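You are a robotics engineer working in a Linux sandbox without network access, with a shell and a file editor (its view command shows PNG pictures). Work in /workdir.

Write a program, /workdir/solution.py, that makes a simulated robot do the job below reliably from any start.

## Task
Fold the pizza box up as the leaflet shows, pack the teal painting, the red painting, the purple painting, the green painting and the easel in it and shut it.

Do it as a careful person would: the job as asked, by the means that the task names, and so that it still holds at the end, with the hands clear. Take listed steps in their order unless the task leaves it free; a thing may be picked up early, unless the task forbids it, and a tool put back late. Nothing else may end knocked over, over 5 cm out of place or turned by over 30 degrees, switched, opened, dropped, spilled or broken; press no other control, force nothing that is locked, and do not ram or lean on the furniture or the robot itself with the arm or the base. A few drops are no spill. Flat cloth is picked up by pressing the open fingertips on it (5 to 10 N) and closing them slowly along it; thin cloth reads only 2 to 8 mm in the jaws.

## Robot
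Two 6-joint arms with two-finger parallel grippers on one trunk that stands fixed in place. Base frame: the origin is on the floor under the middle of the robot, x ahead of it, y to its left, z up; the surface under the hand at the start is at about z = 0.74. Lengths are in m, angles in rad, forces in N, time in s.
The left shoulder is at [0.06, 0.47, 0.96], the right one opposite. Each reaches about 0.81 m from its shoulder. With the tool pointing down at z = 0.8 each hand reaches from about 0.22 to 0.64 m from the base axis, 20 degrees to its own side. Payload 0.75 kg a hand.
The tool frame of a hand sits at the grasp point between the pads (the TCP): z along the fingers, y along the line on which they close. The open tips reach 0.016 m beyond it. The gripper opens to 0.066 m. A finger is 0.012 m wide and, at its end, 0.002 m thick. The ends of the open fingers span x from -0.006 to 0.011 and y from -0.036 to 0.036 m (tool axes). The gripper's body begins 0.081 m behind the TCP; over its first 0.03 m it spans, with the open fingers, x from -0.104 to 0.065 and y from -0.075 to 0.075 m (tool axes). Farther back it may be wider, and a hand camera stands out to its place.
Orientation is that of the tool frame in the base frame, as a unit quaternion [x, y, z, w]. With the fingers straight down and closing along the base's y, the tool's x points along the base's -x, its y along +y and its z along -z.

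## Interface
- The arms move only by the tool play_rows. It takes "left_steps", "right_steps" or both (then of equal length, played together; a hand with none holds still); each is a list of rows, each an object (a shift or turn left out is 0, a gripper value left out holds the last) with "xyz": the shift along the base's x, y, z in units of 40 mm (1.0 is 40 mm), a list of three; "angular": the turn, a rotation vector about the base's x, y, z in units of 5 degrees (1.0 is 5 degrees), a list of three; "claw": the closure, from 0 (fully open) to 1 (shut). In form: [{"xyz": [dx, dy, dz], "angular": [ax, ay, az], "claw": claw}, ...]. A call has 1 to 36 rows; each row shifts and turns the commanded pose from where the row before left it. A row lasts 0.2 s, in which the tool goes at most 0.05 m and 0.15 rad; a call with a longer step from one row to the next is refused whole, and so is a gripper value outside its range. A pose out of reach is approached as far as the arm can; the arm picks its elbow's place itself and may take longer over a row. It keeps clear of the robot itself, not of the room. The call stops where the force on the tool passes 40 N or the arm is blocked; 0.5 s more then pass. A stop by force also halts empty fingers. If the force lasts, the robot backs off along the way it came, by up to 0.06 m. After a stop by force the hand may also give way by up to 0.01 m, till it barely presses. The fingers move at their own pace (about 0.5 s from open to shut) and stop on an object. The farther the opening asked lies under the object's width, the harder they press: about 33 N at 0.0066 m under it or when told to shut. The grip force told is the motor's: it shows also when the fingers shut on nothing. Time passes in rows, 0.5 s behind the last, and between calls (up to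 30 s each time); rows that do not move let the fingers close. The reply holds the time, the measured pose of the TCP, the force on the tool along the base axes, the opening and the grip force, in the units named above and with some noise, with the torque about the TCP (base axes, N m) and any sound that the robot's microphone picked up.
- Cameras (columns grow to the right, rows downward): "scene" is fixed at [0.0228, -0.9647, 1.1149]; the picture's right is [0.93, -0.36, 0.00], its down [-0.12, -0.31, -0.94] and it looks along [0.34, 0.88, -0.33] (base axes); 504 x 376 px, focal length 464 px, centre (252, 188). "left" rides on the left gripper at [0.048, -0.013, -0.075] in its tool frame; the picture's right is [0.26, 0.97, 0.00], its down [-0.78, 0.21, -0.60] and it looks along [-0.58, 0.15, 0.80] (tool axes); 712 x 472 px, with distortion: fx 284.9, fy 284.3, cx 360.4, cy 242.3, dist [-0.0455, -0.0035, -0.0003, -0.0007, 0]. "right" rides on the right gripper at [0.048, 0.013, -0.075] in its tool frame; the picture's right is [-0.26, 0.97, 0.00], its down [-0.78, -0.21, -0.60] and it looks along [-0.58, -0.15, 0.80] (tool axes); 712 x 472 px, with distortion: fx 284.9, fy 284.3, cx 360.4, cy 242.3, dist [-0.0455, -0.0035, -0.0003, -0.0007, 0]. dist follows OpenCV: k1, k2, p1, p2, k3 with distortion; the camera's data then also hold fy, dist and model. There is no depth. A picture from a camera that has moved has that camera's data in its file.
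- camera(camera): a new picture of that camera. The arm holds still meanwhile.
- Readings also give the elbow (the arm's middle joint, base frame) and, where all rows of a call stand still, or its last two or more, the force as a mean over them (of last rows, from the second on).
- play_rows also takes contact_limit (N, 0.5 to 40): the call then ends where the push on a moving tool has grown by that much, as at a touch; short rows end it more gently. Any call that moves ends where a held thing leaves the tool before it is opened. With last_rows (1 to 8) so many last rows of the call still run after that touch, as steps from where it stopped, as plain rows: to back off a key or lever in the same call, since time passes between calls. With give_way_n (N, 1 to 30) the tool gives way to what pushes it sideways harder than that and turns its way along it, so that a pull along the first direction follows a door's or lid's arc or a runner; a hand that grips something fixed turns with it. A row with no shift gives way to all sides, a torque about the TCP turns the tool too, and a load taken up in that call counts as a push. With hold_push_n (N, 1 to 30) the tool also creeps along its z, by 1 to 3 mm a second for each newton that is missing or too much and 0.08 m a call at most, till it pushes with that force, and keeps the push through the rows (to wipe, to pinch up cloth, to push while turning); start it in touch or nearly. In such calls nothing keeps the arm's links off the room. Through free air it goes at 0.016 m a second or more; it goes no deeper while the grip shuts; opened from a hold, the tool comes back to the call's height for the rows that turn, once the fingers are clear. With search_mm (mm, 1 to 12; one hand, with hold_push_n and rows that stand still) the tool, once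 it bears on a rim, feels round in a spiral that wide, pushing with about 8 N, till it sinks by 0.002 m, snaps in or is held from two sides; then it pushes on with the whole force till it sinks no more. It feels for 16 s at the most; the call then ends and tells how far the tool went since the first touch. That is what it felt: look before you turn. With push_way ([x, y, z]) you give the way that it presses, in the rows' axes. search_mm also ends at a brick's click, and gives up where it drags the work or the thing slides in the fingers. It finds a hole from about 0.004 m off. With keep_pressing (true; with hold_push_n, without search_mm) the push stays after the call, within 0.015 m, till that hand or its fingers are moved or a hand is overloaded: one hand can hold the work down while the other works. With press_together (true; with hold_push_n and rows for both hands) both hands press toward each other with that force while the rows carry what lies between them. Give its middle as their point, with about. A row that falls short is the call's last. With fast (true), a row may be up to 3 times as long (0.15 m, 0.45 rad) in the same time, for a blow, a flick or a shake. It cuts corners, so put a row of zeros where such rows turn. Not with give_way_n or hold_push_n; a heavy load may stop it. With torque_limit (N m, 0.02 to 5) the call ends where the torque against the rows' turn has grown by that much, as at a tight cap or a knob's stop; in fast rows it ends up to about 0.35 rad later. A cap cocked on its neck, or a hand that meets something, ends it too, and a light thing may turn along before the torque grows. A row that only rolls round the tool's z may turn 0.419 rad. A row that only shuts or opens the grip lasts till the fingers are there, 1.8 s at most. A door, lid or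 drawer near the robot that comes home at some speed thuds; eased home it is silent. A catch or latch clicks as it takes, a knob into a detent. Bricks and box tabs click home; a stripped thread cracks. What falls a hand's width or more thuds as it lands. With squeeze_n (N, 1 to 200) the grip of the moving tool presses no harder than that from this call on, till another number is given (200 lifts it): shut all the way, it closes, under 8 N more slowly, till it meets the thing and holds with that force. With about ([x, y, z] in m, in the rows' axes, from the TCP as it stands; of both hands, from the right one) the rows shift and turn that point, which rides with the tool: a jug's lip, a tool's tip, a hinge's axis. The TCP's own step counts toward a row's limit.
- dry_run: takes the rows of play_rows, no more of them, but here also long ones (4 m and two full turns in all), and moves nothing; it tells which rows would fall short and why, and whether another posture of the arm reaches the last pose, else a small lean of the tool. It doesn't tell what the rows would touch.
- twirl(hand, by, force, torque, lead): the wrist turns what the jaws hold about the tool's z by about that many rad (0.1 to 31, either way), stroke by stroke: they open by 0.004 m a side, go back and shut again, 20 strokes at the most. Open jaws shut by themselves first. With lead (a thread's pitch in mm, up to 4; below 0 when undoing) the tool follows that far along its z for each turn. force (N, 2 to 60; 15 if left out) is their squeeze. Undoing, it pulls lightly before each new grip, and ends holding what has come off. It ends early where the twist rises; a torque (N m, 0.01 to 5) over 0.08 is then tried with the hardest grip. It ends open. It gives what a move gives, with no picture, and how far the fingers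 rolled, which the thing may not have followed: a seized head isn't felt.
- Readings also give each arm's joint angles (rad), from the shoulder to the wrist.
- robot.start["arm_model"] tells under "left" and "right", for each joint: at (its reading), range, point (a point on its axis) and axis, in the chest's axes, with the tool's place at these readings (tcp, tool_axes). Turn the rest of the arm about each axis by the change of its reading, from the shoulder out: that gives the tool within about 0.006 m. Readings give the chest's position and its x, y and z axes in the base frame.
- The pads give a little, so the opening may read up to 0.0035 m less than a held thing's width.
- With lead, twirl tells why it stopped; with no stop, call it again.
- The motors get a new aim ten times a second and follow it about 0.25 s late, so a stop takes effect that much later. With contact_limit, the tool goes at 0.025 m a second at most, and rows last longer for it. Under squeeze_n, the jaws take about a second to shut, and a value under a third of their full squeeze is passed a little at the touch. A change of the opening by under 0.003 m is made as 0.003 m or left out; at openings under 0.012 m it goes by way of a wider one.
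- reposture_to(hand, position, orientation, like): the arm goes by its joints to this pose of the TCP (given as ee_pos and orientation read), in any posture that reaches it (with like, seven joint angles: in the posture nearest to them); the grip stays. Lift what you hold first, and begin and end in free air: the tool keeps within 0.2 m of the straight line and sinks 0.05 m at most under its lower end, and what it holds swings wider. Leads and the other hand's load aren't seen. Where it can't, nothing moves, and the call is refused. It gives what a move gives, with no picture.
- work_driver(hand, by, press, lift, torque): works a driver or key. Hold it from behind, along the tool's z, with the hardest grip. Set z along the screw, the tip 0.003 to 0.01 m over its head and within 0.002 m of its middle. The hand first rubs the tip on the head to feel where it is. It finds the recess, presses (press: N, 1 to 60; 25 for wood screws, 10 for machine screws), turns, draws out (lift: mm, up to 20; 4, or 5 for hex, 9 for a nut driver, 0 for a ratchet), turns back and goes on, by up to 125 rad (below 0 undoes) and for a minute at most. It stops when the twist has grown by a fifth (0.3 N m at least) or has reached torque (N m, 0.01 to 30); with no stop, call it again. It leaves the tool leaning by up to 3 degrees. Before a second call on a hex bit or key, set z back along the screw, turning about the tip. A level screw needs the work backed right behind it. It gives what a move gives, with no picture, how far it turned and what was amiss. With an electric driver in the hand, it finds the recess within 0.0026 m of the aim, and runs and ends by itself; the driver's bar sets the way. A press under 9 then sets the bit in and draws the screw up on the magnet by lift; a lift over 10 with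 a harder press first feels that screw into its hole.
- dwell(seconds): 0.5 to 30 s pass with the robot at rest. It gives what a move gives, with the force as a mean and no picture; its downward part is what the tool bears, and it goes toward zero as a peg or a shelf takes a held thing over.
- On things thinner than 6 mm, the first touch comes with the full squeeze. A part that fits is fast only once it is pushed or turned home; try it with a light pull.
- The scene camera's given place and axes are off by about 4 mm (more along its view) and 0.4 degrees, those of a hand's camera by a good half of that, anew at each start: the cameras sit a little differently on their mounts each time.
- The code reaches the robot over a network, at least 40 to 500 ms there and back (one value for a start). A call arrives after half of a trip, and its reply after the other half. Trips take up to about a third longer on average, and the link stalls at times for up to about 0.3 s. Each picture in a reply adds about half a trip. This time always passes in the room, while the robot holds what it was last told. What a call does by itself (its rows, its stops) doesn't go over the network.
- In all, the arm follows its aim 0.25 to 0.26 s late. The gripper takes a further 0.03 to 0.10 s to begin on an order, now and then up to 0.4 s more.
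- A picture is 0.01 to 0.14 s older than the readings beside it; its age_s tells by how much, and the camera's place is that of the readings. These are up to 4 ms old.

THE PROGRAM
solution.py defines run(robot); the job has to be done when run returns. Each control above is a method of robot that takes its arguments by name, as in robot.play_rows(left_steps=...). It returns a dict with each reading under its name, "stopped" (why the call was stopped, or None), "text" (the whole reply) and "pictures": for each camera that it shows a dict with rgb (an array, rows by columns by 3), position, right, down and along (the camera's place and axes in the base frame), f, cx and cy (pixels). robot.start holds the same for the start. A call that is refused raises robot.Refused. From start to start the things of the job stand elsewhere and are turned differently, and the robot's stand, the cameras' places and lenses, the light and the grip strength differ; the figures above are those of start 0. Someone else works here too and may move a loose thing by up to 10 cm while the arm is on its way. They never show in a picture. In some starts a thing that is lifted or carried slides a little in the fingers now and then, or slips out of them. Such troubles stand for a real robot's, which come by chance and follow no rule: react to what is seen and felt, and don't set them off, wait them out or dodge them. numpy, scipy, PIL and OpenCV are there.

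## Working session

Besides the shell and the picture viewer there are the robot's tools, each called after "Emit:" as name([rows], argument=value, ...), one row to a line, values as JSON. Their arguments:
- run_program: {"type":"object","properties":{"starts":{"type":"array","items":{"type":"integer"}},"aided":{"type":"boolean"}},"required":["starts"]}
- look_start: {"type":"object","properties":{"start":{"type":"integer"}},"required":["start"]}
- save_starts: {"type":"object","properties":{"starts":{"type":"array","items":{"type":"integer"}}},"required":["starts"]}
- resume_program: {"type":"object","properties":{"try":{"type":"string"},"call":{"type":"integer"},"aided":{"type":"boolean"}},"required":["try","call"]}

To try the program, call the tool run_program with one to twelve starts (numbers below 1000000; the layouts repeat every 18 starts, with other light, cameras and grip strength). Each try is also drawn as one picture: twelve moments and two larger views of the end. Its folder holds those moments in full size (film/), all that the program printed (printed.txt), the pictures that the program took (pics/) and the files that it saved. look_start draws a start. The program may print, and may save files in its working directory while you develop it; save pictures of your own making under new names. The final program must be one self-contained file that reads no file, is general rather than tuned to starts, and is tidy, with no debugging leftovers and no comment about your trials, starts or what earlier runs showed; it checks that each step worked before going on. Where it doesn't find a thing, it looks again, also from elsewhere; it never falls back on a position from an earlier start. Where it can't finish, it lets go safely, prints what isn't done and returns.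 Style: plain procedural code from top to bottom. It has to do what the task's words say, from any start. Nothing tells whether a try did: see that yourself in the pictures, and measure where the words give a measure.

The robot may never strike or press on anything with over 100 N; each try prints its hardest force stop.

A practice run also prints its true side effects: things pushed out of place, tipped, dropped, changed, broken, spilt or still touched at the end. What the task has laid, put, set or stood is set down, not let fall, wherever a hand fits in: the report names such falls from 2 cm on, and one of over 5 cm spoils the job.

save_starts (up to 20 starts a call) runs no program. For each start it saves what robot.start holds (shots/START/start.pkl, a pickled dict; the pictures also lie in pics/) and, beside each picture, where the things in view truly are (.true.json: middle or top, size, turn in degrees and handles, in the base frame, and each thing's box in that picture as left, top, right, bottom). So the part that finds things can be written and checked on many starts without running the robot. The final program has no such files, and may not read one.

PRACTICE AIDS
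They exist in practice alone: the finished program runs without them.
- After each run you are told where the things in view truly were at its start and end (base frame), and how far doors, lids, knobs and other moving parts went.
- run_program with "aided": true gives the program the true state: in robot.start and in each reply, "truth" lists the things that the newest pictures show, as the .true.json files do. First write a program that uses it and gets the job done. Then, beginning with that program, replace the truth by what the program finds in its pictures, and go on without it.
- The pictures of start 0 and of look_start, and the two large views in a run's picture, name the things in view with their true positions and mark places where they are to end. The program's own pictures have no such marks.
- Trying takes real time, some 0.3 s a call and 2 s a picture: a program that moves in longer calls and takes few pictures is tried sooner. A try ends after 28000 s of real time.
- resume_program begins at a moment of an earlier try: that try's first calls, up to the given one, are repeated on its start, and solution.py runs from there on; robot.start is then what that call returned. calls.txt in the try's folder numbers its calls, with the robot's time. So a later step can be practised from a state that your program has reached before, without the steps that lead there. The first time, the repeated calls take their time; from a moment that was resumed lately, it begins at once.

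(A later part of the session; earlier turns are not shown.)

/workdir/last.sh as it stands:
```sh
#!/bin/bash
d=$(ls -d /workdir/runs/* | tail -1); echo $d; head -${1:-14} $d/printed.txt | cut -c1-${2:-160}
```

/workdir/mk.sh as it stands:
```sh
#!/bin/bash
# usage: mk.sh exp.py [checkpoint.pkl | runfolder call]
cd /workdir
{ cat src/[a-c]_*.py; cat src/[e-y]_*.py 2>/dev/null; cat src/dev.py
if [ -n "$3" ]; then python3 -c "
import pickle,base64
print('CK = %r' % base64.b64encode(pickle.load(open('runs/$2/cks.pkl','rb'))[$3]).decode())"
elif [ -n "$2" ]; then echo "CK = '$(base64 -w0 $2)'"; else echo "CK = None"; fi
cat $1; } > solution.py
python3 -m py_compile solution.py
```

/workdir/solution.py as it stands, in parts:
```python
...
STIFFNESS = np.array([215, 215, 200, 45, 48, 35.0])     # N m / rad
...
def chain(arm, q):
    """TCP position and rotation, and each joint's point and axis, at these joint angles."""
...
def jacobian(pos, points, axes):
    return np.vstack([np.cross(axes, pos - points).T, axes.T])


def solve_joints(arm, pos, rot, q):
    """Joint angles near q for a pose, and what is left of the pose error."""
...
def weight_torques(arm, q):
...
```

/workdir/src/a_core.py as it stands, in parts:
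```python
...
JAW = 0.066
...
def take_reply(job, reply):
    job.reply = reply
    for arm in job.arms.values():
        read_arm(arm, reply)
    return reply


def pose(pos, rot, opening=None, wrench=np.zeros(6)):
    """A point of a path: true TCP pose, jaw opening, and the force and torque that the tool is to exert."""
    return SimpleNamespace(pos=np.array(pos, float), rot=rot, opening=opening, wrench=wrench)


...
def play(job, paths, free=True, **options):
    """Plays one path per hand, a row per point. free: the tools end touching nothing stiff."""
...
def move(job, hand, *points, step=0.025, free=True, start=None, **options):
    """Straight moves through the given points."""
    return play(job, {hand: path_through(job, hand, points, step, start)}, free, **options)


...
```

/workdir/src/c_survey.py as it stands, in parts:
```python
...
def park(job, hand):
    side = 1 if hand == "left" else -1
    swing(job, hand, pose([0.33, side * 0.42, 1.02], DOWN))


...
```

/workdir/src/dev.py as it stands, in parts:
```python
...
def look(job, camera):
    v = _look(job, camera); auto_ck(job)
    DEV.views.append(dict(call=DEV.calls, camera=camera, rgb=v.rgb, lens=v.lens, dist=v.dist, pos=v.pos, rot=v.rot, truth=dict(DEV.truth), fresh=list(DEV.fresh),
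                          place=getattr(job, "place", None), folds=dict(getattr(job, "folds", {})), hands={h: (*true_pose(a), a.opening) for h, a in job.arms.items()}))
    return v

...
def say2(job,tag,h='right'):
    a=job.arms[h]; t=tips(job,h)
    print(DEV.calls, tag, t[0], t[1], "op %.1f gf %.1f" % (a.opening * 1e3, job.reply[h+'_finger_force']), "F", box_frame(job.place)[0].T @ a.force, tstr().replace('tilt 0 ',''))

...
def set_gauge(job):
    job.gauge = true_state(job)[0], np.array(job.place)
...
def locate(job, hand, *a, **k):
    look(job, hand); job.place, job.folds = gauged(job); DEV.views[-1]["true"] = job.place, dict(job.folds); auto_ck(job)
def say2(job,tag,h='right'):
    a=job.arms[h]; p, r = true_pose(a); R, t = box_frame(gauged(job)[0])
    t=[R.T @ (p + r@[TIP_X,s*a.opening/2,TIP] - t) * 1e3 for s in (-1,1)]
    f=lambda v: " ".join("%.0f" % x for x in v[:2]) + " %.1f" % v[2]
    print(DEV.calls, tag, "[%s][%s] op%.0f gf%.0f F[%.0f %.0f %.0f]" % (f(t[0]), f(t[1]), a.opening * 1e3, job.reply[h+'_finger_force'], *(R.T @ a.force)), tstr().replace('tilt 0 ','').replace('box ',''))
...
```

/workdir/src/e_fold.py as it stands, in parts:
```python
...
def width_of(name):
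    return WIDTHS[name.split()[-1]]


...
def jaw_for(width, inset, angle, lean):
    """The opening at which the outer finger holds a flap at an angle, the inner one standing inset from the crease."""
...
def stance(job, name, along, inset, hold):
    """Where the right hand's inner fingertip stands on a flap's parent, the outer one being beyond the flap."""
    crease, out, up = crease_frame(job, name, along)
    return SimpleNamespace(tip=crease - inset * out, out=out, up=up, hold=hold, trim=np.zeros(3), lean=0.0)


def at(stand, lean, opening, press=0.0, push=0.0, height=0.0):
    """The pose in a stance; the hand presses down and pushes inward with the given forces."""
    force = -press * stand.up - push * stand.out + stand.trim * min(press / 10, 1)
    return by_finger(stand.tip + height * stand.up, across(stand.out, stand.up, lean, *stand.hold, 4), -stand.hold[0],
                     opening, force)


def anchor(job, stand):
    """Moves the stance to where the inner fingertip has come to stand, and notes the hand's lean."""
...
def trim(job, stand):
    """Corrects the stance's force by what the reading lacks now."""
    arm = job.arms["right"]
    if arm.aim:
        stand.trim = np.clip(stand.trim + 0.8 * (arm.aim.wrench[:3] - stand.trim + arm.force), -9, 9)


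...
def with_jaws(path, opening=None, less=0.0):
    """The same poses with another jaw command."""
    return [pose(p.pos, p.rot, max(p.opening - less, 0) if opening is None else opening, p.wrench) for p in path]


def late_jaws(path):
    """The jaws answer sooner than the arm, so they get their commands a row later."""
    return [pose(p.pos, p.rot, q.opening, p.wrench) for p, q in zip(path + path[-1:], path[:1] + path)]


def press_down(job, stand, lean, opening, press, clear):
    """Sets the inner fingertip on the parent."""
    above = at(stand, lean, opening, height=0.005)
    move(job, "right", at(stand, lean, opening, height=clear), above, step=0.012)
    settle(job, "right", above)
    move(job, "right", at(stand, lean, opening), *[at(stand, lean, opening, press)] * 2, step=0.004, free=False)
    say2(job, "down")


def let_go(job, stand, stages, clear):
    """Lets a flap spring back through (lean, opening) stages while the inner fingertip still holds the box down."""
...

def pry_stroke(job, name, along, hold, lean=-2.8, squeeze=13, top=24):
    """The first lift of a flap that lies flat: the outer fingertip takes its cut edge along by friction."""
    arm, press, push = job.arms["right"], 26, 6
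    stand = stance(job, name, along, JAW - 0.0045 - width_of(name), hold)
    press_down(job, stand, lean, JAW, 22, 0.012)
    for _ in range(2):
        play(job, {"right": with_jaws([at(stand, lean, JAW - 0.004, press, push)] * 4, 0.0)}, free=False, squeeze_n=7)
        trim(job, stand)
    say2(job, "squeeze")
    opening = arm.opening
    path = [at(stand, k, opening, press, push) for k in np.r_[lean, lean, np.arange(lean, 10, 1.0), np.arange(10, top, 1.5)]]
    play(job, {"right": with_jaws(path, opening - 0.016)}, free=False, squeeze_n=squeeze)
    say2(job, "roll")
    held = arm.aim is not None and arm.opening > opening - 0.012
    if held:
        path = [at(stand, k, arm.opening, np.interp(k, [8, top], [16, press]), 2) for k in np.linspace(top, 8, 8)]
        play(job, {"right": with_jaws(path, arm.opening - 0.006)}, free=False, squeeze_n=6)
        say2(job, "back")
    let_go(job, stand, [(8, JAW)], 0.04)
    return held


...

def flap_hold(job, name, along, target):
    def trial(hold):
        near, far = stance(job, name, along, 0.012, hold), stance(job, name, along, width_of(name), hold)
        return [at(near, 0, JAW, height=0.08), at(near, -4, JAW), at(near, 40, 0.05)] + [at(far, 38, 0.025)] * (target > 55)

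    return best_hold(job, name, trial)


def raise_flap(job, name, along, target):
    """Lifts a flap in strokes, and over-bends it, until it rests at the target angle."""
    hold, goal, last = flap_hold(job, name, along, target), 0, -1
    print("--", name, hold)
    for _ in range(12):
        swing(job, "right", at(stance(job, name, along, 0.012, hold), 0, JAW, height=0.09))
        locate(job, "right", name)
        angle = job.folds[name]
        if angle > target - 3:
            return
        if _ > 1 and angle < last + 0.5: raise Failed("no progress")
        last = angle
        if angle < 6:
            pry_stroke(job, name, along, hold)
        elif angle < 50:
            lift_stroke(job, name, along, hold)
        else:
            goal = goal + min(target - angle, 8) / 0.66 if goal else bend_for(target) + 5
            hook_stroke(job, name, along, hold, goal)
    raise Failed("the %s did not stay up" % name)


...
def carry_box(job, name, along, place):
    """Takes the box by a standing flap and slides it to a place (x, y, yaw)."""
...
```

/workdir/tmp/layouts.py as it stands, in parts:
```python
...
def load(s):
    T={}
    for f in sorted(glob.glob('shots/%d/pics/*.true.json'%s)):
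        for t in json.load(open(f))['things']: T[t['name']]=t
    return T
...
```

Emit:
resume_program(try="007_start16", call=36, aided=true)

```text
start 16: the program ran to its end; ended at 287 s after 82 calls; force stops 0; side effects: none; picture: runs/038_start16/film.png
truly, at the start (base frame, m): pizza box middle [0.383, -0.211, 0.741], turned -171.0 degrees; teal painting middle [0.462, 0.14, 0.757], turned -74.0 degrees; pizza box inside top [0.384, -0.213, 0.743], turned -171.0 degrees; red painting middle [0.487, 0.054, 0.757], turned -73.0 degrees; purple painting middle [0.553, 0.167, 0.757], turned -75.0 degrees; green painting middle [0.579, 0.081, 0.757], turned -72.0 degrees; easel middle [0.657, 0.151, 0.758], turned -74.0 degrees; pizza box front wall middle [0.366, -0.097, 0.741], turned to -0.0 degrees (shut 90.0, open 0.0); pizza box wall top middle [0.362, -0.07, 0.741], turned to -0.0 degrees (shut 90.0, open 0.0); pizza box left side middle [0.503, -0.193, 0.741], turned to 0.0 degrees (shut 90.0, open 0.0); pizza box right side middle [0.264, -0.23, 0.741], turned to 0.0 degrees (shut 90.0, open 0.0); pizza box inner wall middle [0.358, -0.043, 0.741], turned to 0.0 degrees (shut 90.0, open 0.0); pizza box back wall middle [0.401, -0.326, 0.741], turned to -0.0 degrees (shut 90.0, open 0.0); pizza box left front ear middle [0.485, -0.077, 0.741], turned to -0.0 degrees (shut 90.0, open 0.0); pizza box right front ear middle [0.246, -0.114, 0.741], turned to -0.0 degrees (shut 90.0, open 0.0); pizza box left back ear middle [0.52, -0.307, 0.741], turned to 0.0 degrees (shut 90.0, open 0.0)
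truly, at the end (base frame, m): pizza box middle [0.322, -0.234, 0.742], turned -166.0 degrees; teal painting middle [0.462, 0.14, 0.757], turned -74.0 degrees; pizza box inside top [0.323, -0.235, 0.743], turned -166.0 degrees; red painting middle [0.487, 0.054, 0.757], turned -73.0 degrees; purple painting middle [0.553, 0.167, 0.757], turned -75.0 degrees; green painting middle [0.579, 0.081, 0.757], turned -72.0 degrees; easel middle [0.657, 0.151, 0.758], turned -74.0 degrees; pizza box left side middle [0.422, -0.208, 0.765], turned to 73.8 degrees (shut 90.0, open 0.0); pizza box left front ear middle [0.394, -0.094, 0.764], turned to -1.2 degrees (shut 90.0, open 0.0); pizza box left back ear middle [0.451, -0.319, 0.764], turned to -1.2 degrees (shut 90.0, open 0.0); pizza box front wall middle [0.293, -0.121, 0.742], turned to 0.0 degrees (shut 90.0, open 0.0); pizza box back wall middle [0.351, -0.346, 0.742], turned to -0.0 degrees (shut 90.0, open 0.0); pizza box wall top middle [0.287, -0.095, 0.742], turned to -0.0 degrees (shut 90.0, open 0.0); pizza box inner wall middle [0.28, -0.069, 0.742], turned to -0.0 degrees (shut 90.0, open 0.0); pizza box left lid wing middle [0.487, -0.428, 0.742], turned to 0.0 degrees (shut 90.0, open 0.0); box leaflet middle [0.709, -0.308, 0.873], turned -92.0 degrees
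truly, parts that move: pizza box front wall turns from 90 (shut) to 0 (open) degrees: -0 at the start, -0 to 0.1 on the way, 0 at the end; pizza box wall top turns from 90 (shut) to 0 (open) degrees: -0 at the start, -0 to -0 on the way, -0 at the end; pizza box left side turns from 90 (shut) to 0 (open) degrees: 0 at the start, 0 to 129.7 on the way, 73.8 at the end; pizza box right side turns from 90 (shut) to 0 (open) degrees: 0 at the start, 0 to 0 on the way, 0 at the end; pizza box inner wall turns from 90 (shut) to 0 (open) degrees: 0 at the start, 0 to 0 on the way, -0 at the end; pizza box back wall turns from 90 (shut) to 0 (open) degrees: -0 at the start, -0 to 0.1 on the way, -0 at the end; pizza box left front ear turns from 90 (shut) to 0 (open) degrees: -0 at the start, -1.2 to -0 on the way, -1.2 at the end; pizza box right front ear turns from 90 (shut) to 0 (open) degrees: -0 at the start, -0 to -0 on the way, -0 at the end
.6] op63 gf4 F[3 -1 30] 384 -211 741 yaw 9 | 
48 roll [130 -1 21.6][85 -4 3.2] op49 gf0 F[1 1 29] 385 -210 741 yaw 9 | fs=2
50 up [150 7 49.3][85 2 40.4] op66 gf0 F[3 2 -6] 386 -210 742 yaw 9 | fs=2
55 down [151 -1 0.1][86 -5 2.8] op65 gf0 F[-2 -1 26] 386 -210 741 yaw 9 | fs=2
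57 squeeze [146 -1 0.4][86 -5 2.8] op60 gf5 F[-2 -3 27] 387 -209 741 yaw 9 | fs=2
58 roll [137 -1 25.2][86 -5 3.3] op56 gf10 F[13 5 22] 387 -209 741 yaw 9 | fs=34
59 back [144 -1 11.9][89 -5 3.3] op56 gf5 F[-4 -6 10] 383 -210 741 yaw 9 | fs=15
61 up [152 3 52.3][87 -1 43.6] op66 gf0 F[1 0 -6] 382 -210 742 yaw 9 | fs=15
66 down [149 1 2.2][84 -3 3.0] op65 gf0 F[5 3 14] 382 -210 741 yaw 9 | fs=15
67 squeeze [144 1 1.9][84 -3 2.9] op59 gf7 F[7 4 20] 382 -210 741 yaw 9 | fs=16
68 roll 53 [126 1 34.1][90 -1 4.2] op47 gf3 F[5 -0 11] 380 -211 741 yaw 9 | fs=63
70 up [134 5 85.6][83 2 51.9] op61 gf0 F[8 5 -7] 373 -213 742 yaw 10 | fs=29
76 down [143 0 2.0][78 -5 2.9] op66 gf0 F[6 4 14] 373 -213 741 yaw 10 | fs=29
77 squeeze [138 0 1.8][78 -4 3.1] op60 gf3 F[8 5 17] 373 -213 741 yaw 10 | fs=30
78 roll 47 [126 -1 29.0][96 -2 4.5] op39 gf7 F[8 2 9] 360 -218 741 yaw 11 | fs=68
80 up [138 5 89.9][84 3 53.8] op65 gf0 F[7 5 -6] 360 -218 742 yaw 11 | fs=33
87 down [140 0 1.9][75 -5 2.7] op65 gf0 F[2 2 14] 360 -218 741 yaw 11 | fs=33
88 squeeze [132 -1 1.5][76 -5 2.7] op57 gf4 F[5 1 17] 360 -218 741 yaw 11 | fs=40
89 roll 43 [91 -4 12.7][81 -4 4.3] op14 gf1 F[3 1 9] 359 -219 741 yaw 12 | fs=122
91 up [129 3 85.7][76 -0 50.2] op64 gf0 F[4 2 -6] 348 -223 742 yaw 13 | fs=60
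98 down [123 -1 3.4][60 -5 3.1] op64 gf0 F[0 -1 17] 348 -223 741 yaw 13 | fs=60
99 hook 133 op 29.5 [82 -4 21.6][60 -6 4.1] op28 gf0 F[6 3 12] 348 -223 741 yaw 13 | fs=126
101 up [118 4 80.8][56 0 63.8] op64 gf0 F[2 -0 -6] 346 -223 742 yaw 13 | fs=68
105 down [116 -1 3.2][52 -5 3.2] op64 gf1 F[-1 -1 17] 346 -223 741 yaw 13 | fs=68
  STOP 106 stopped in row 25 (right hand): the held thing left the tool; the commanded pose is now th
106 hook 145 op 27.3 [80 -4 21.7][58 -5 4.3] op28 gf2 F[1 0 4] 342 -225 741 yaw 13 | fbe=-1 ffe=-1 fs=130
108 up [115 5 75.9][51 1 60.0] op66 gf0 F[2 -0 -6] 341 -226 742 yaw 13 | fbe=-1 ffe=-1 fs=74
113 down [134 -0 3.2][68 -3 3.2] op66 gf0 F[3 2 20] 322 -234 741 yaw 14 | fbe=-1 ffe=-1 fs=58
114 hook 150 op 26.4 [91 -2 20.1][70 -3 4.0] op26 gf0 F[3 -1 12] 323 -233 741 yaw 14 | fbe=-1 ffe=-1 fs=116
116 up [129 6 80.8][67 3 64.1] op64 gf0 F[2 1 -6] 322 -234 742 yaw 14 | fbe=-1 ffe=-1 fs=74
FAILED no progress
```

```bash
cd /workdir && ./last.sh 8
```

```text
/workdir/runs/038_start16
[ 380.4 -215.1  139.4]
-- far side (-1, 10)
45 down [151 0 0.1][86 -4 2.7] op65 gf0 F[-2 -0 26] 383 -211 741 yaw 9 | 
47 squeeze [149 1 0.0][86 -4 2.6] op63 gf4 F[3 -1 30] 384 -211 741 yaw 9 | 
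48 roll [130 -1 21.6][85 -4 3.2] op49 gf0 F[1 1 29] 385 -210 741 yaw 9 | fs=2
50 up [150 7 49.3][85 2 40.4] op66 gf0 F[3 2 -6] 386 -210 742 yaw 9 | fs=2
55 down [151 -1 0.1][86 -5 2.8] op65 gf0 F[-2 -1 26] 386 -210 741 yaw 9 | fs=2
57 squeeze [146 -1 0.4][86 -5 2.8] op60 gf5 F[-2 -3 27] 387 -209 741 yaw 9 | fs=2
```

View /workdir/runs/038_start16/film.png

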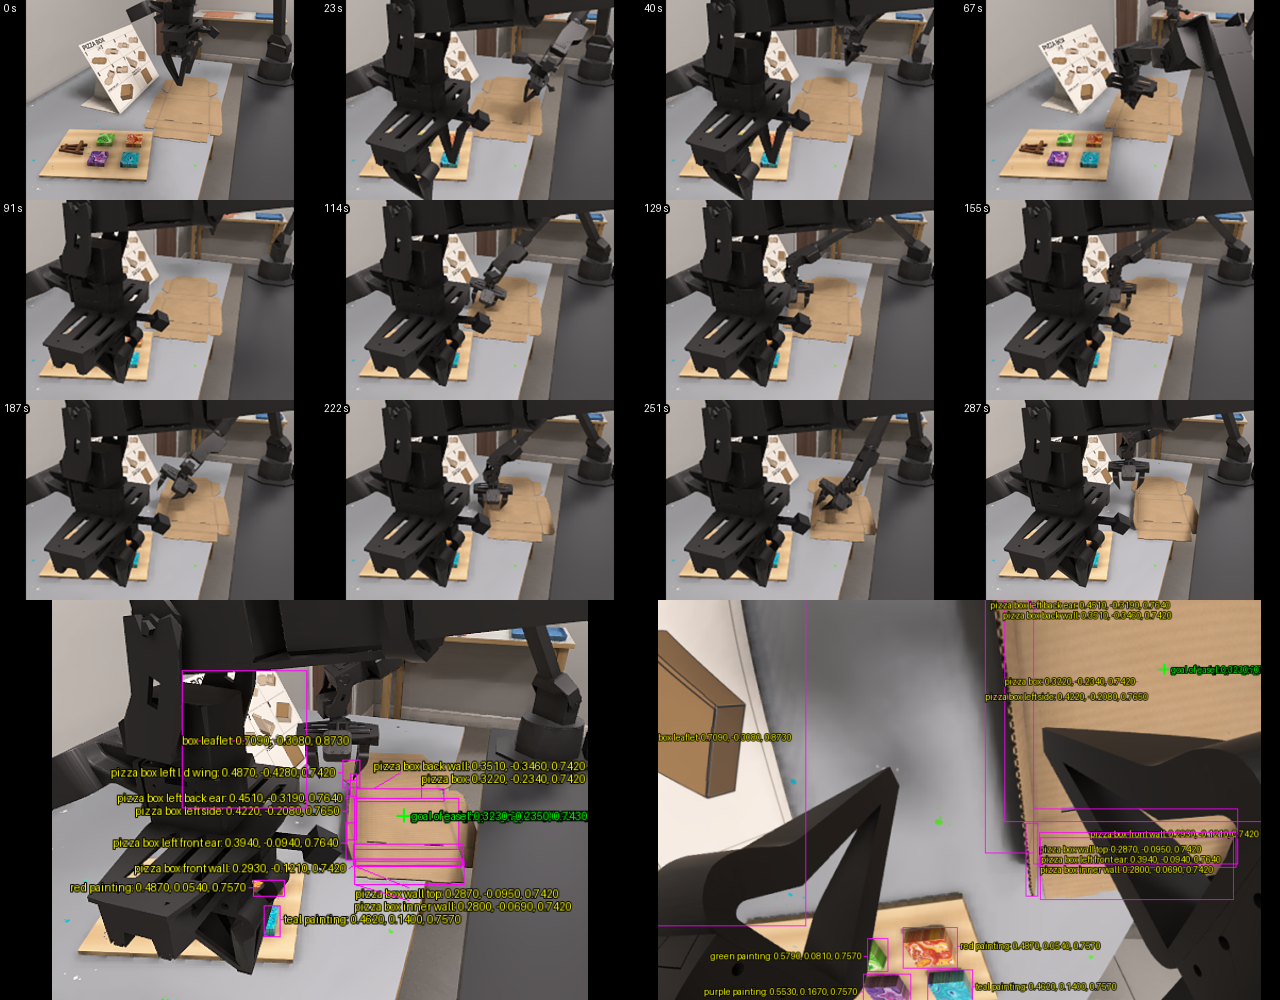

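```bash
cd /workdir && python3 - <<'EOF'
s=open('src/e_fold.py').read()
a=s.index('def pry_stroke'); b=s.index('def flap_hold')
s=s[:a]+'''def pry_stroke(job, name, along, hold, lean=-3.0, squeeze=13, top=24):
    """The first lift of a flap that lies flat: the outer fingertip takes its cut edge along by friction."""
    arm, press, push = job.arms["right"], 26, 6
    stand = stance(job, name, along, JAW - 0.0045 - width_of(name), hold)
    press_down(job, stand, lean, JAW, 8, 0.012)
    stand.tip = stand.tip - 0.003 * stand.out
    play(job, {"right": with_jaws([at(stand, lean, JAW - 0.005, 8, 3)] * 5, JAW - 0.008)}, free=False, squeeze_n=8)
    say2(job, "touch")
    anchor(job, stand)
    opening = arm.opening
    play(job, {"right": with_jaws([at(stand, lean, opening, p, push) for p in (16, 22, press, press)], opening - 0.008)},
         free=False, squeeze_n=7)
    trim(job, stand)
    say2(job, "squeeze")
    opening = arm.opening
    path = [at(stand, k, opening, press, push) for k in np.r_[lean, lean, np.arange(lean, 10, 1.0), np.arange(10, top, 1.5)]]
    play(job, {"right": with_jaws(path, opening - 0.016)}, free=False, squeeze_n=squeeze)
    say2(job, "roll")
    held = arm.aim is not None and arm.opening > opening - 0.012
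    if held:
        path = [at(stand, k, arm.opening, np.interp(k, [8, top], [16, press]), 2) for k in np.linspace(top, 8, 8)]
        play(job, {"right": with_jaws(path, arm.opening - 0.006)}, free=False, squeeze_n=6)
    let_go(job, stand, [(8, JAW)], 0.04)
    return held


def lift_stroke(job, name, along, hold):
    """One fingertip presses on the parent, the other grips the flap's edge, and the hand rolls inward."""
    arm, width, angle, lean, press = job.arms["right"], width_of(name), job.folds[name], 40, 22
    rise, inset = width * np.sin(np.radians(angle)), min(JAW - 0.005 - jaw_for(width, 0, angle, 0), 0.024)
    opening = min(jaw_for(width, inset, angle, 0) + 0.005, JAW)
    stand = stance(job, name, along, inset, hold)
    press_down(job, stand, -1, opening, press - 3, rise + 0.012)
    play(job, {"right": with_jaws([at(stand, -1, opening - 0.004, press, 2)] * 5, opening - 0.012)}, free=False, squeeze_n=6)
    say2(job, "squeeze")
    trim(job, stand)
    inset = arm.opening - width * np.cos(np.radians(angle))

    def span(k):
        k = np.radians(k)
        return inset * np.cos(k) + np.sqrt(max(width ** 2 - (rise + inset * np.sin(k)) ** 2, 0.0003))

    path = [at(stand, k, span(k), press, 2) for k in np.r_[-1, -1, np.arange(0, lean + 1, 2.5)]]
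    play(job, {"right": with_jaws(path, less=0.005)}, free=False, squeeze_n=10)
    say2(job, "roll %.0f" % (span(lean) * 1e3))
    let_go(job, stand, [(lean - 6, min(max(inset * 0.8 + width + 0.002, arm.opening + 0.004), JAW))], 0.05)


def hook_stroke(job, name, along, hold, goal):
    """With one fingertip on the parent, the other pulls the standing flap over to the goal angle."""
    width, angle, lean, press = width_of(name), job.folds[name], 42, 22
    inset = min(JAW - 0.005 - jaw_for(width, 0, angle, 0), width)
    opening = min(jaw_for(width, inset, angle, 0) + 0.005, JAW)
    stand = stance(job, name, along, inset, hold)
    press_down(job, stand, 0, opening, press, width + 0.012)
    trim(job, stand)
    stages = [(lean * min(1.6 * t, 1), angle + t * (goal - angle)) for t in np.linspace(0, 1, 25)[1:]]
    path = [at(stand, k, min(jaw_for(width, inset, bent, k), opening), press) for k, bent in stages]
    play(job, {"right": late_jaws(path)}, free=False)
    say2(job, "hook %.0f op %.1f" % (goal, path[-1].opening * 1e3))
    let_go(job, stand, [(15, min(jaw_for(width, inset, 70, 15), JAW))], 0.06)


'''+s[b:]
s=s.replace("elif angle < 50:","elif angle < 44:").replace("if angle > target - 3:","if angle > target - 5:")
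open('src/e_fold.py','w').write(s)
EOF
cat > dev/x17.py <<'EOF'
def experiment(job):
    if not hasattr(job,'gauge'): look(job,'right'); set_gauge(job)
    park(job,'left')
    raise_flap(job,'far side',0,75)
    carry_box(job,'far side',0,np.array([0.41,-0.25,0.0])); locate(job,'right'); print(job.place*1e3)
    raise_flap(job,'near side',0,75)
EOF
./mk.sh dev/x17.py runs/007_start16/ck_cal.pkl
```

```text
(no output)
```

Emit:
resume_program(try="007_start16", call=36, aided=true)

```text
start 16: the program ran to its end; ended at 246 s after 67 calls; force stops 0; side effects: none; picture: runs/039_start16/film.png
truly, at the start (base frame, m): pizza box middle [0.383, -0.211, 0.741], turned -171.0 degrees; teal painting middle [0.462, 0.14, 0.757], turned -74.0 degrees; pizza box inside top [0.384, -0.213, 0.743], turned -171.0 degrees; red painting middle [0.487, 0.054, 0.757], turned -73.0 degrees; purple painting middle [0.553, 0.167, 0.757], turned -75.0 degrees; green painting middle [0.579, 0.081, 0.757], turned -72.0 degrees; easel middle [0.657, 0.151, 0.758], turned -74.0 degrees; pizza box front wall middle [0.366, -0.097, 0.741], turned to -0.0 degrees (shut 90.0, open 0.0); pizza box wall top middle [0.362, -0.07, 0.741], turned to -0.0 degrees (shut 90.0, open 0.0); pizza box left side middle [0.503, -0.193, 0.741], turned to 0.0 degrees (shut 90.0, open 0.0); pizza box right side middle [0.264, -0.23, 0.741], turned to 0.0 degrees (shut 90.0, open 0.0); pizza box inner wall middle [0.358, -0.043, 0.741], turned to 0.0 degrees (shut 90.0, open 0.0); pizza box back wall middle [0.401, -0.326, 0.741], turned to -0.0 degrees (shut 90.0, open 0.0); pizza box left front ear middle [0.485, -0.077, 0.741], turned to -0.0 degrees (shut 90.0, open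 0.0); pizza box right front ear middle [0.246, -0.114, 0.741], turned to -0.0 degrees (shut 90.0, open 0.0); pizza box left back ear middle [0.52, -0.307, 0.741], turned to 0.0 degrees (shut 90.0, open 0.0)
truly, at the end (base frame, m): pizza box middle [0.349, -0.226, 0.742], turned -168.0 degrees; teal painting middle [0.462, 0.14, 0.757], turned -74.0 degrees; pizza box inside top [0.35, -0.228, 0.743], turned -168.0 degrees; red painting middle [0.487, 0.054, 0.757], turned -73.0 degrees; purple painting middle [0.553, 0.167, 0.757], turned -75.0 degrees; green painting middle [0.579, 0.081, 0.757], turned -72.0 degrees; easel middle [0.657, 0.151, 0.758], turned -74.0 degrees; pizza box left side middle [0.452, -0.204, 0.764], turned to 68.2 degrees (shut 90.0, open 0.0); pizza box left front ear middle [0.428, -0.089, 0.764], turned to 0.0 degrees (shut 90.0, open 0.0); pizza box left back ear middle [0.477, -0.317, 0.764], turned to 0.0 degrees (shut 90.0, open 0.0); pizza box front wall middle [0.325, -0.113, 0.742], turned to 0.0 degrees (shut 90.0, open 0.0); pizza box back wall middle [0.374, -0.339, 0.741], turned to -0.0 degrees (shut 90.0, open 0.0); pizza box wall top middle [0.319, -0.086, 0.742], turned to -0.0 degrees (shut 90.0, open 0.0); pizza box inner wall middle [0.314, -0.06, 0.742], turned to -0.0 degrees (shut 90.0, open 0.0); box leaflet middle [0.709, -0.308, 0.873], turned -92.0 degrees; pizza box left lid wing middle [0.506, -0.427, 0.742], turned to 0.0 degrees (shut 90.0, open 0.0)
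truly, parts that move: pizza box front wall turns from 90 (shut) to 0 (open) degrees: -0 at the start, -0 to 0.1 on the way, 0 at the end; pizza box wall top turns from 90 (shut) to 0 (open) degrees: -0 at the start, -0 to -0 on the way, -0 at the end; pizza box left side turns from 90 (shut) to 0 (open) degrees: 0 at the start, 0 to 126.6 on the way, 68.2 at the end; pizza box right side turns from 90 (shut) to 0 (open) degrees: 0 at the start, 0 to 0 on the way, 0 at the end; pizza box inner wall turns from 90 (shut) to 0 (open) degrees: 0 at the start, 0 to 0 on the way, -0 at the end; pizza box back wall turns from 90 (shut) to 0 (open) degrees: -0 at the start, -0 to 0.1 on the way, -0 at the end; pizza box left front ear turns from 90 (shut) to 0 (open) degrees: -0 at the start, -0 to -0 on the way, 0 at the end; pizza box right front ear turns from 90 (shut) to 0 (open) degrees: -0 at the start, -0 to -0 on the way, 0 at the end
-- far side (-1, 10)
45 down [150 -1 0.4][85 -6 3.6] op65 gf0 F[2 1 7] 383 -211 741 yaw 9 | 
46 touch [145 -2 0.7][88 -6 3.5] op58 gf3 F[8 4 5] 380 -213 742 yaw 9 | 
47 squeeze [145 -1 0.1][91 -5 2.8] op55 gf6 F[5 1 28] 379 -214 741 yaw 9 | 
48 roll [139 -1 23.1][91 -5 3.0] op52 gf11 F[10 6 33] 379 -213 741 yaw 9 | fs=29
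51 up [157 4 51.4][92 -1 42.2] op66 gf0 F[6 3 -5] 377 -214 742 yaw 9 | fs=8
57 down [150 0 2.2][84 -4 2.9] op66 gf0 F[5 3 22] 377 -214 741 yaw 9 | fs=8
58 squeeze [145 0 1.6][84 -4 2.6] op61 gf7 F[5 1 27] 377 -214 741 yaw 9 | fs=8
59 roll 56 [134 -0 34.7][96 -3 3.8] op49 gf0 F[4 -0 18] 367 -217 741 yaw 9 | fs=24
61 up [132 7 84.3][82 3 50.9] op60 gf0 F[6 4 -8] 367 -217 742 yaw 9 | fs=24
66 down [144 0 1.8][79 -5 2.8] op66 gf0 F[5 4 20] 367 -217 741 yaw 9 | fs=24
67 squeeze [141 -0 1.6][79 -5 2.9] op62 gf4 F[7 4 25] 367 -217 741 yaw 9 | fs=24
68 roll 50 [119 0 31.6][86 -2 3.9] op44 gf5 F[5 -1 18] 366 -217 741 yaw 9 | fs=77
70 up [129 11 91.1][75 6 55.3] op64 gf0 F[7 4 -7] 365 -218 742 yaw 10 | fs=37
77 down [139 -0 2.5][75 -5 3.0] op64 gf0 F[6 3 21] 365 -218 741 yaw 10 | fs=37
78 squeeze [130 -1 1.6][75 -5 2.8] op55 gf4 F[6 3 28] 365 -218 741 yaw 10 | fs=44
79 roll 40 [100 -3 24.7][74 -5 3.7] op33 gf0 F[-1 -2 19] 365 -218 741 yaw 10 | fs=106
81 up [112 4 87.0][60 -0 51.7] op63 gf0 F[6 4 -6] 365 -218 742 yaw 10 | fs=54
88 down [128 -0 2.8][62 -5 2.8] op66 gf0 F[4 3 25] 365 -218 741 yaw 10 | fs=54
89 hook 130 op 27.1 [83 -4 21.3][63 -5 3.7] op27 gf0 F[5 -1 16] 365 -218 741 yaw 10 | fs=127
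91 up [113 3 76.9][56 -1 61.8] op60 gf0 F[1 1 -6] 362 -219 742 yaw 10 | fs=68
98 down [130 -0 3.0][64 -3 2.9] op66 gf0 F[1 2 27] 350 -226 741 yaw 12 | fs=53
99 hook 140 op 29.7 [87 -2 22.9][65 -3 3.5] op29 gf0 F[3 -0 22] 350 -226 741 yaw 12 | fs=121
101 up [121 4 78.4][57 2 62.0] op66 gf0 F[3 1 -6] 349 -226 742 yaw 12 | fs=68
FAILED no progress
```

```bash
cd /workdir && ./last.sh 14
```

```text
/workdir/runs/039_start16
-- far side (-1, 10)
45 down [150 -1 0.4][85 -6 3.6] op65 gf0 F[2 1 7] 383 -211 741 yaw 9 | 
46 touch [145 -2 0.7][88 -6 3.5] op58 gf3 F[8 4 5] 380 -213 742 yaw 9 | 
47 squeeze [145 -1 0.1][91 -5 2.8] op55 gf6 F[5 1 28] 379 -214 741 yaw 9 | 
48 roll [139 -1 23.1][91 -5 3.0] op52 gf11 F[10 6 33] 379 -213 741 yaw 9 | fs=29
51 up [157 4 51.4][92 -1 42.2] op66 gf0 F[6 3 -5] 377 -214 742 yaw 9 | fs=8
57 down [150 0 2.2][84 -4 2.9] op66 gf0 F[5 3 22] 377 -214 741 yaw 9 | fs=8
58 squeeze [145 0 1.6][84 -4 2.6] op61 gf7 F[5 1 27] 377 -214 741 yaw 9 | fs=8
59 roll 56 [134 -0 34.7][96 -3 3.8] op49 gf0 F[4 -0 18] 367 -217 741 yaw 9 | fs=24
61 up [132 7 84.3][82 3 50.9] op60 gf0 F[6 4 -8] 367 -217 742 yaw 9 | fs=24
66 down [144 0 1.8][79 -5 2.8] op66 gf0 F[5 4 20] 367 -217 741 yaw 9 | fs=24
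67 squeeze [141 -0 1.6][79 -5 2.9] op62 gf4 F[7 4 25] 367 -217 741 yaw 9 | fs=24
68 roll 50 [119 0 31.6][86 -2 3.9] op44 gf5 F[5 -1 18] 366 -217 741 yaw 9 | fs=77
70 up [129 11 91.1][75 6 55.3] op64 gf0 F[7 4 -7] 365 -218 742 yaw 10 | fs=37
```

```bash
cd /workdir && python3 - <<'EOF'
s=open('src/e_fold.py').read()
s=s.replace('''    above = at(stand, lean, opening, height=0.005)
    move(job, "right", at(stand, lean, opening, height=clear), above, step=0.012)
''','''    above, ways = at(stand, lean, opening, height=0.005), [at(stand, lean, opening, height=h) for h in (clear, clear / 2)]
    for way in ways:
        way.pos += min(clear / 6, 0.008) * stand.out
    move(job, "right", *ways, above, step=0.01)
''')
s=s.replace('''    play(job, {"right": with_jaws(path, less=0.005)}, free=False, squeeze_n=10)
''','''    path = [pose(p.pos, p.rot, p.opening - np.interp(index, [6, 13], [0.005, 0.001]), p.wrench) for index, p in enumerate(path)]
    play(job, {"right": path}, free=False, squeeze_n=10)
''')
s=s.replace('''    say2(job, "hook %.0f op %.1f" % (goal, path[-1].opening * 1e3))
''','''    say2(job, "hook %.0f op %.1f" % (goal, path[-1].opening * 1e3))
    if "near" in name: take_reply(job, job.robot.dwell(seconds=8)); say2(job, "dwell")
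''')
open('src/e_fold.py','w').write(s)
EOF
./mk.sh dev/x17.py runs/007_start16/ck_cal.pkl
```

```text
(no output)
```

Emit:
resume_program(try="007_start16", call=36, aided=true)

```text
start 16: the program ran to its end; ended at 131 s after 23 calls; force stops 2, the hardest at 45 N; side effects: none; picture: runs/040_start16/film.png
truly, at the start (base frame, m): pizza box middle [0.383, -0.211, 0.741], turned -171.0 degrees; teal painting middle [0.462, 0.14, 0.757], turned -74.0 degrees; pizza box inside top [0.384, -0.213, 0.743], turned -171.0 degrees; red painting middle [0.487, 0.054, 0.757], turned -73.0 degrees; purple painting middle [0.553, 0.167, 0.757], turned -75.0 degrees; green painting middle [0.579, 0.081, 0.757], turned -72.0 degrees; easel middle [0.657, 0.151, 0.758], turned -74.0 degrees; pizza box front wall middle [0.366, -0.097, 0.741], turned to -0.0 degrees (shut 90.0, open 0.0); pizza box wall top middle [0.362, -0.07, 0.741], turned to -0.0 degrees (shut 90.0, open 0.0); pizza box left side middle [0.503, -0.193, 0.741], turned to 0.0 degrees (shut 90.0, open 0.0); pizza box right side middle [0.264, -0.23, 0.741], turned to 0.0 degrees (shut 90.0, open 0.0); pizza box inner wall middle [0.358, -0.043, 0.741], turned to 0.0 degrees (shut 90.0, open 0.0); pizza box back wall middle [0.401, -0.326, 0.741], turned to -0.0 degrees (shut 90.0, open 0.0); pizza box left front ear middle [0.485, -0.077, 0.741], turned to -0.0 degrees (shut 90.0, open 0.0); pizza box right front ear middle [0.246, -0.114, 0.741], turned to -0.0 degrees (shut 90.0, open 0.0); pizza box left back ear middle [0.52, -0.307, 0.741], turned to 0.0 degrees (shut 90.0, open 0.0)
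truly, at the end (base frame, m): pizza box middle [0.367, -0.218, 0.741], turned -171.0 degrees; teal painting middle [0.462, 0.14, 0.757], turned -74.0 degrees; pizza box inside top [0.367, -0.219, 0.743], turned -171.0 degrees; red painting middle [0.487, 0.054, 0.757], turned -73.0 degrees; green painting middle [0.579, 0.081, 0.757], turned -72.0 degrees; easel middle [0.657, 0.151, 0.758], turned -74.0 degrees; pizza box left side middle [0.486, -0.198, 0.742], turned to 0.0 degrees (shut 90.0, open 0.0); pizza box left front ear middle [0.467, -0.082, 0.742], turned to 0.0 degrees (shut 90.0, open 0.0); pizza box left back ear middle [0.505, -0.312, 0.742], turned to 0.0 degrees (shut 90.0, open 0.0); pizza box front wall middle [0.349, -0.103, 0.742], turned to 0.0 degrees (shut 90.0, open 0.0); pizza box back wall middle [0.386, -0.332, 0.741], turned to 0.0 degrees (shut 90.0, open 0.0); pizza box wall top middle [0.344, -0.076, 0.742], turned to -0.0 degrees (shut 90.0, open 0.0); pizza box inner wall middle [0.34, -0.05, 0.742], turned to -0.0 degrees (shut 90.0, open 0.0); pizza box left lid wing middle [0.513, -0.426, 0.742], turned to 0.0 degrees (shut 90.0, open 0.0); pizza box right side middle [0.248, -0.237, 0.742], turned to 0.0 degrees (shut 90.0, open 0.0); box leaflet middle [0.709, -0.308, 0.873], turned -92.0 degrees
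truly, parts that move: pizza box front wall turns from 90 (shut) to 0 (open) degrees: -0 at the start, -0 to -0 on the way, 0 at the end; pizza box wall top turns from 90 (shut) to 0 (open) degrees: -0 at the start, -0 to -0 on the way, -0 at the end; pizza box left side turns from 90 (shut) to 0 (open) degrees: 0 at the start, 0 to 1.1 on the way, 0 at the end; pizza box right side turns from 90 (shut) to 0 (open) degrees: 0 at the start, 0 to 0 on the way, 0 at the end; pizza box inner wall turns from 90 (shut) to 0 (open) degrees: 0 at the start, 0 to 0 on the way, -0 at the end; pizza box back wall turns from 90 (shut) to 0 (open) degrees: -0 at the start, -0 to -0 on the way, 0 at the end; pizza box left front ear turns from 90 (shut) to 0 (open) degrees: -0 at the start, -0 to -0 on the way, 0 at the end; pizza box right front ear turns from 90 (shut) to 0 (open) degrees: -0 at the start, -0 to -0 on the way, -0 at the end
-- far side (-1, 10)
45 down [149 -1 0.6][84 -6 3.7] op65 gf0 F[1 -0 7] 383 -211 741 yaw 9 | 
46 touch [145 -2 0.5][87 -6 3.2] op58 gf4 F[11 5 8] 381 -213 741 yaw 9 | 
47 squeeze [145 -2 -0.0][90 -6 2.7] op56 gf8 F[2 -1 28] 379 -213 741 yaw 9 | 
  STOP 48 stopped in row 6 (right hand): the force on the tool passed its limit at 40 N (the reading
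48 roll [146 -1 3.3][95 -5 5.1] op51 gf0 F[-10 -5 1] 376 -214 742 yaw 9 | fs=1
50 up [155 4 45.8][90 -2 38.5] op66 gf0 F[1 -0 -6] 377 -213 742 yaw 9 | fs=1
56 down [150 -1 0.3][85 -5 3.3] op65 gf0 F[6 4 9] 377 -213 741 yaw 9 | fs=1
57 touch [145 -2 0.8][87 -5 3.7] op58 gf2 F[9 4 6] 374 -215 742 yaw 9 | fs=1
58 squeeze [145 -1 0.1][91 -4 2.9] op54 gf10 F[-3 -3 27] 372 -216 741 yaw 9 | 
  STOP 59 stopped in row 4 (right hand): the force on the tool passed its limit at 45 N (the reading
FAILED
```

```bash
cd /workdir && ./last.sh 14
```

```text
/workdir/runs/040_start16
-- far side (-1, 10)
45 down [149 -1 0.6][84 -6 3.7] op65 gf0 F[1 -0 7] 383 -211 741 yaw 9 | 
46 touch [145 -2 0.5][87 -6 3.2] op58 gf4 F[11 5 8] 381 -213 741 yaw 9 | 
47 squeeze [145 -2 -0.0][90 -6 2.7] op56 gf8 F[2 -1 28] 379 -213 741 yaw 9 | 
  STOP 48 stopped in row 6 (right hand): the force on the tool passed its limit at 40 N (the reading
48 roll [146 -1 3.3][95 -5 5.1] op51 gf0 F[-10 -5 1] 376 -214 742 yaw 9 | fs=1
50 up [155 4 45.8][90 -2 38.5] op66 gf0 F[1 -0 -6] 377 -213 742 yaw 9 | fs=1
56 down [150 -1 0.3][85 -5 3.3] op65 gf0 F[6 4 9] 377 -213 741 yaw 9 | fs=1
57 touch [145 -2 0.8][87 -5 3.7] op58 gf2 F[9 4 6] 374 -215 742 yaw 9 | fs=1
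58 squeeze [145 -1 0.1][91 -4 2.9] op54 gf10 F[-3 -3 27] 372 -216 741 yaw 9 | 
  STOP 59 stopped in row 4 (right hand): the force on the tool passed its limit at 45 N (the reading
FAILED 
```

```bash
cd /workdir && python3 - <<'EOF'
import pickle, numpy as np
np.set_printoptions(suppress=True,precision=1,linewidth=200)
L=pickle.load(open('runs/040_start16/log.pkl','rb'))
for c,n,r,x in L:
    if c in (45,46,47,48,57,58,59):
        print(c,r['stopped'],np.array(r['right_ft_force']),np.array(r['right_torque']),np.degrees(r['right_joint angles']),(x['right'][0][0]-r['right_ee_pos'])*1e3)
print(L[-1][2].keys())
EOF
```

```text
45 None [0.7 0.  7. ] [-0.1  0.1 -0.1] [ 35.7  51.7   0.   67.1  -7.9  66.  -60.5] [1.1 3.  2. ]
46 None [10.2  6.2  7.9] [-0.1 -0.  -0. ] [ 35.9  51.1   0.   68.4  -8.   65.3 -60.2] [-6.6  2.7 -0.1]
47 None [ 1.8 -0.7 28.1] [-0.1 -0.2  0. ] [ 35.8  51.1   0.   68.5  -7.8  65.2 -60.3] [-18.8  -5.  -28.4]
48 stopped in row 6 (right hand): the force on the tool passed its limit at 40 N (the readings are from after the stop); the commanded pose is now the measured one [-9.  -6.3  1.4] [ 0.2 -0.2  0.1] [ 35.9  50.2   0.   69.6  -7.9  64.2 -60. ] [-38.3 -16.  -24.8]
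57 None [8.7 5.2 5.5] [ 0.1 -0.3  0. ] [ 36.2  49.9   0.   70.7  -8.1  64.4 -59.5] [-5.   3.   5.2]
58 None [-2.3 -3.3 27.1] [-0.  -0.2  0.1] [ 36.1  50.1   0.   70.6  -7.9  64.4 -59.7] [-18.8  -4.4 -22.1]
dict_keys(['stopped', 'time_s', 'left_ee_pos', 'left_orientation', 'left_ft_force', 'left_torque', 'left_opening', 'left_finger_force', 'left_joint angles', 'left_elbow', 'right_ee_pos', 'right_orientation', 'right_ft_force', 'right_torque', 'right_opening', 'right_finger_force', 'right_joint angles', 'right_elbow', "right joints allow a turn about the tool's z of", 'chest position', 'chest axes', 'stops so far'])
```

```bash
cd /workdir && cat > tmp/fr.py <<'EOF'
import sys,pickle; sys.path.insert(0,'/workdir')
from solution import *
import solution as S
for run,call,name,hold in (('040_start16',47,'far side',(-1,10)),('037_start5',28,'near side',(-1,0)),('037_start5',97,'far side',(-1,10))):
    d,_,_=pickle.loads(pickle.load(open('runs/%s/cks.pkl'%run,'rb'))[call]); job=SimpleNamespace(**d); arm=job.arms['right']
    st=stance(job,name,0,0.013,hold)
    for k in (-3,10,25,38):
        a,b=at(st,k,0.06),at(st,k+2,0.06)
        q0=solve_joints(arm,a.pos,a.rot,arm.q)[0]; q1=solve_joints(arm,b.pos,b.rot,q0)[0]
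        side=np.sign(q1-q0); tq=np.abs(weight_torques(arm,q0))
        fr=arm.lag[6:12]+np.r_[0,arm.lag[16:18]*tq[1:3],0,0,0]
        pos,rot,points,axes=chain(arm,q0); J=jacobian(pos,points,axes)
        W=np.linalg.solve(J.T,STIFFNESS*fr*side)
        JA=jacobian(st.tip,points,axes)[:3]; C=JA/STIFFNESS@JA.T
        dF=np.linalg.solve(C,JA@(fr*side))
        print(name,k,np.degrees(q1-q0),'fric',STIFFNESS*fr,'Ff',W[:3],'real change',-dF,'reading change',W[:3]-dF)
    print('K',np.linalg.inv(C).round(-1)/1e3)
EOF
python3 tmp/fr.py
```

```text
far side -3 [ 0.4 -1.4  2.6 -1.2 -2.8  1.3] fric [0.6 3.1 1.1 0.1 0.1 0.1] Ff [-16.4 -10.    5.8] real change [ 0.9 -0.2 -4.5] reading change [-15.5 -10.2   1.3]
far side 10 [ 0.4 -1.   2.1 -2.1 -2.4  2.4] fric [0.6 3.  1.1 0.1 0.1 0.1] Ff [-13.   -8.2   5.8] real change [ 1.9  0.  -5. ] reading change [-11.   -8.2   0.7]
far side 25 [ 0.5 -0.5  1.6 -4.3 -1.3  4.8] fric [0.6 2.9 1.2 0.1 0.1 0.1] Ff [-10.9  -7.6   6. ] real change [ 3.8  0.3 -6. ] reading change [-7.1 -7.2  0.1]
far side 38 [ 0.5  0.   1.2 -5.1  0.5  5.7] fric [0.6 2.8 1.2 0.1 0.1 0.1] Ff [-1.7  0.7 -7.6] real change [-0.1  0.2  4.9] reading change [-1.8  1.  -2.7]
K [[ 1.9  0.4 -1.2]
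 [ 0.4  0.6 -0.4]
 [-1.2 -0.4  1.6]]
near side -3 [-0.6  0.5 -1.5  2.1  2.6 -2.4] fric [0.5 2.4 1.2 0.1 0.1 0.1] Ff [ 9.1  4.1 -6.5] real change [-3.1 -0.9  6.6] reading change [6.  3.2 0.2]
near side 10 [-0.5  0.9 -1.7  0.8  2.7 -0.9] fric [0.5 2.6 1.2 0.1 0.1 0.1] Ff [10.1  4.3 -6.2] real change [-1.7 -0.7  5.5] reading change [ 8.4  3.5 -0.7]
near side 25 [-0.4  1.2 -1.9  0.5  2.6 -0.4] fric [0.5 2.8 1.2 0.1 0.1 0.1] Ff [11.7  4.6 -6.3] real change [-0.6 -0.4  4.7] reading change [11.1  4.2 -1.6]
near side 38 [-0.3  1.4 -2.   0.4  2.6 -0.1] fric [0.5 3.  1.2 0.1 0.1 0.1] Ff [13.7  5.2 -6.8] real change [ 0.1 -0.2  4.2] reading change [13.8  5.  -2.6]
K [[ 0.6  0.  -0.1]
 [ 0.   0.6 -0.2]
 [-0.1 -0.2  1. ]]
far side -3 [ 0.3 -1.2  2.2 -1.2 -2.6  1.4] fric [0.5 3.1 1.1 0.1 0.1 0.1] Ff [-14.9  -4.9   6.2] real change [ 0.9 -0.4 -4.9] reading change [-14.   -5.3   1.3]
far side 10 [ 0.4 -0.9  1.9 -2.3 -2.3  2.7] fric [0.5 2.9 1.1 0.1 0.1 0.1] Ff [-12.4  -4.4   6.1] real change [ 2.  -0.4 -5.4] reading change [-10.3  -4.8   0.7]
far side 25 [ 0.5 -0.4  1.5 -5.3 -1.1  5.8] fric [0.5 2.7 1.1 0.1 0.1 0.1] Ff [-10.5  -4.3   6.3] real change [ 4.2 -0.6 -6.5] reading change [-6.4 -4.8 -0.1]
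far side 38 [ 0.5  0.1  1.2 -5.4  1.1  6.1] fric [0.5 2.6 1.1 0.1 0.1 0.1] Ff [-1.3  0.7 -7.5] real change [-0.3  0.6  4.9] reading change [-1.6  1.3 -2.7]
K [[ 2.2  0.1 -1.6]
 [ 0.1  0.5 -0.1]
 [-1.6 -0.1  1.9]]
```

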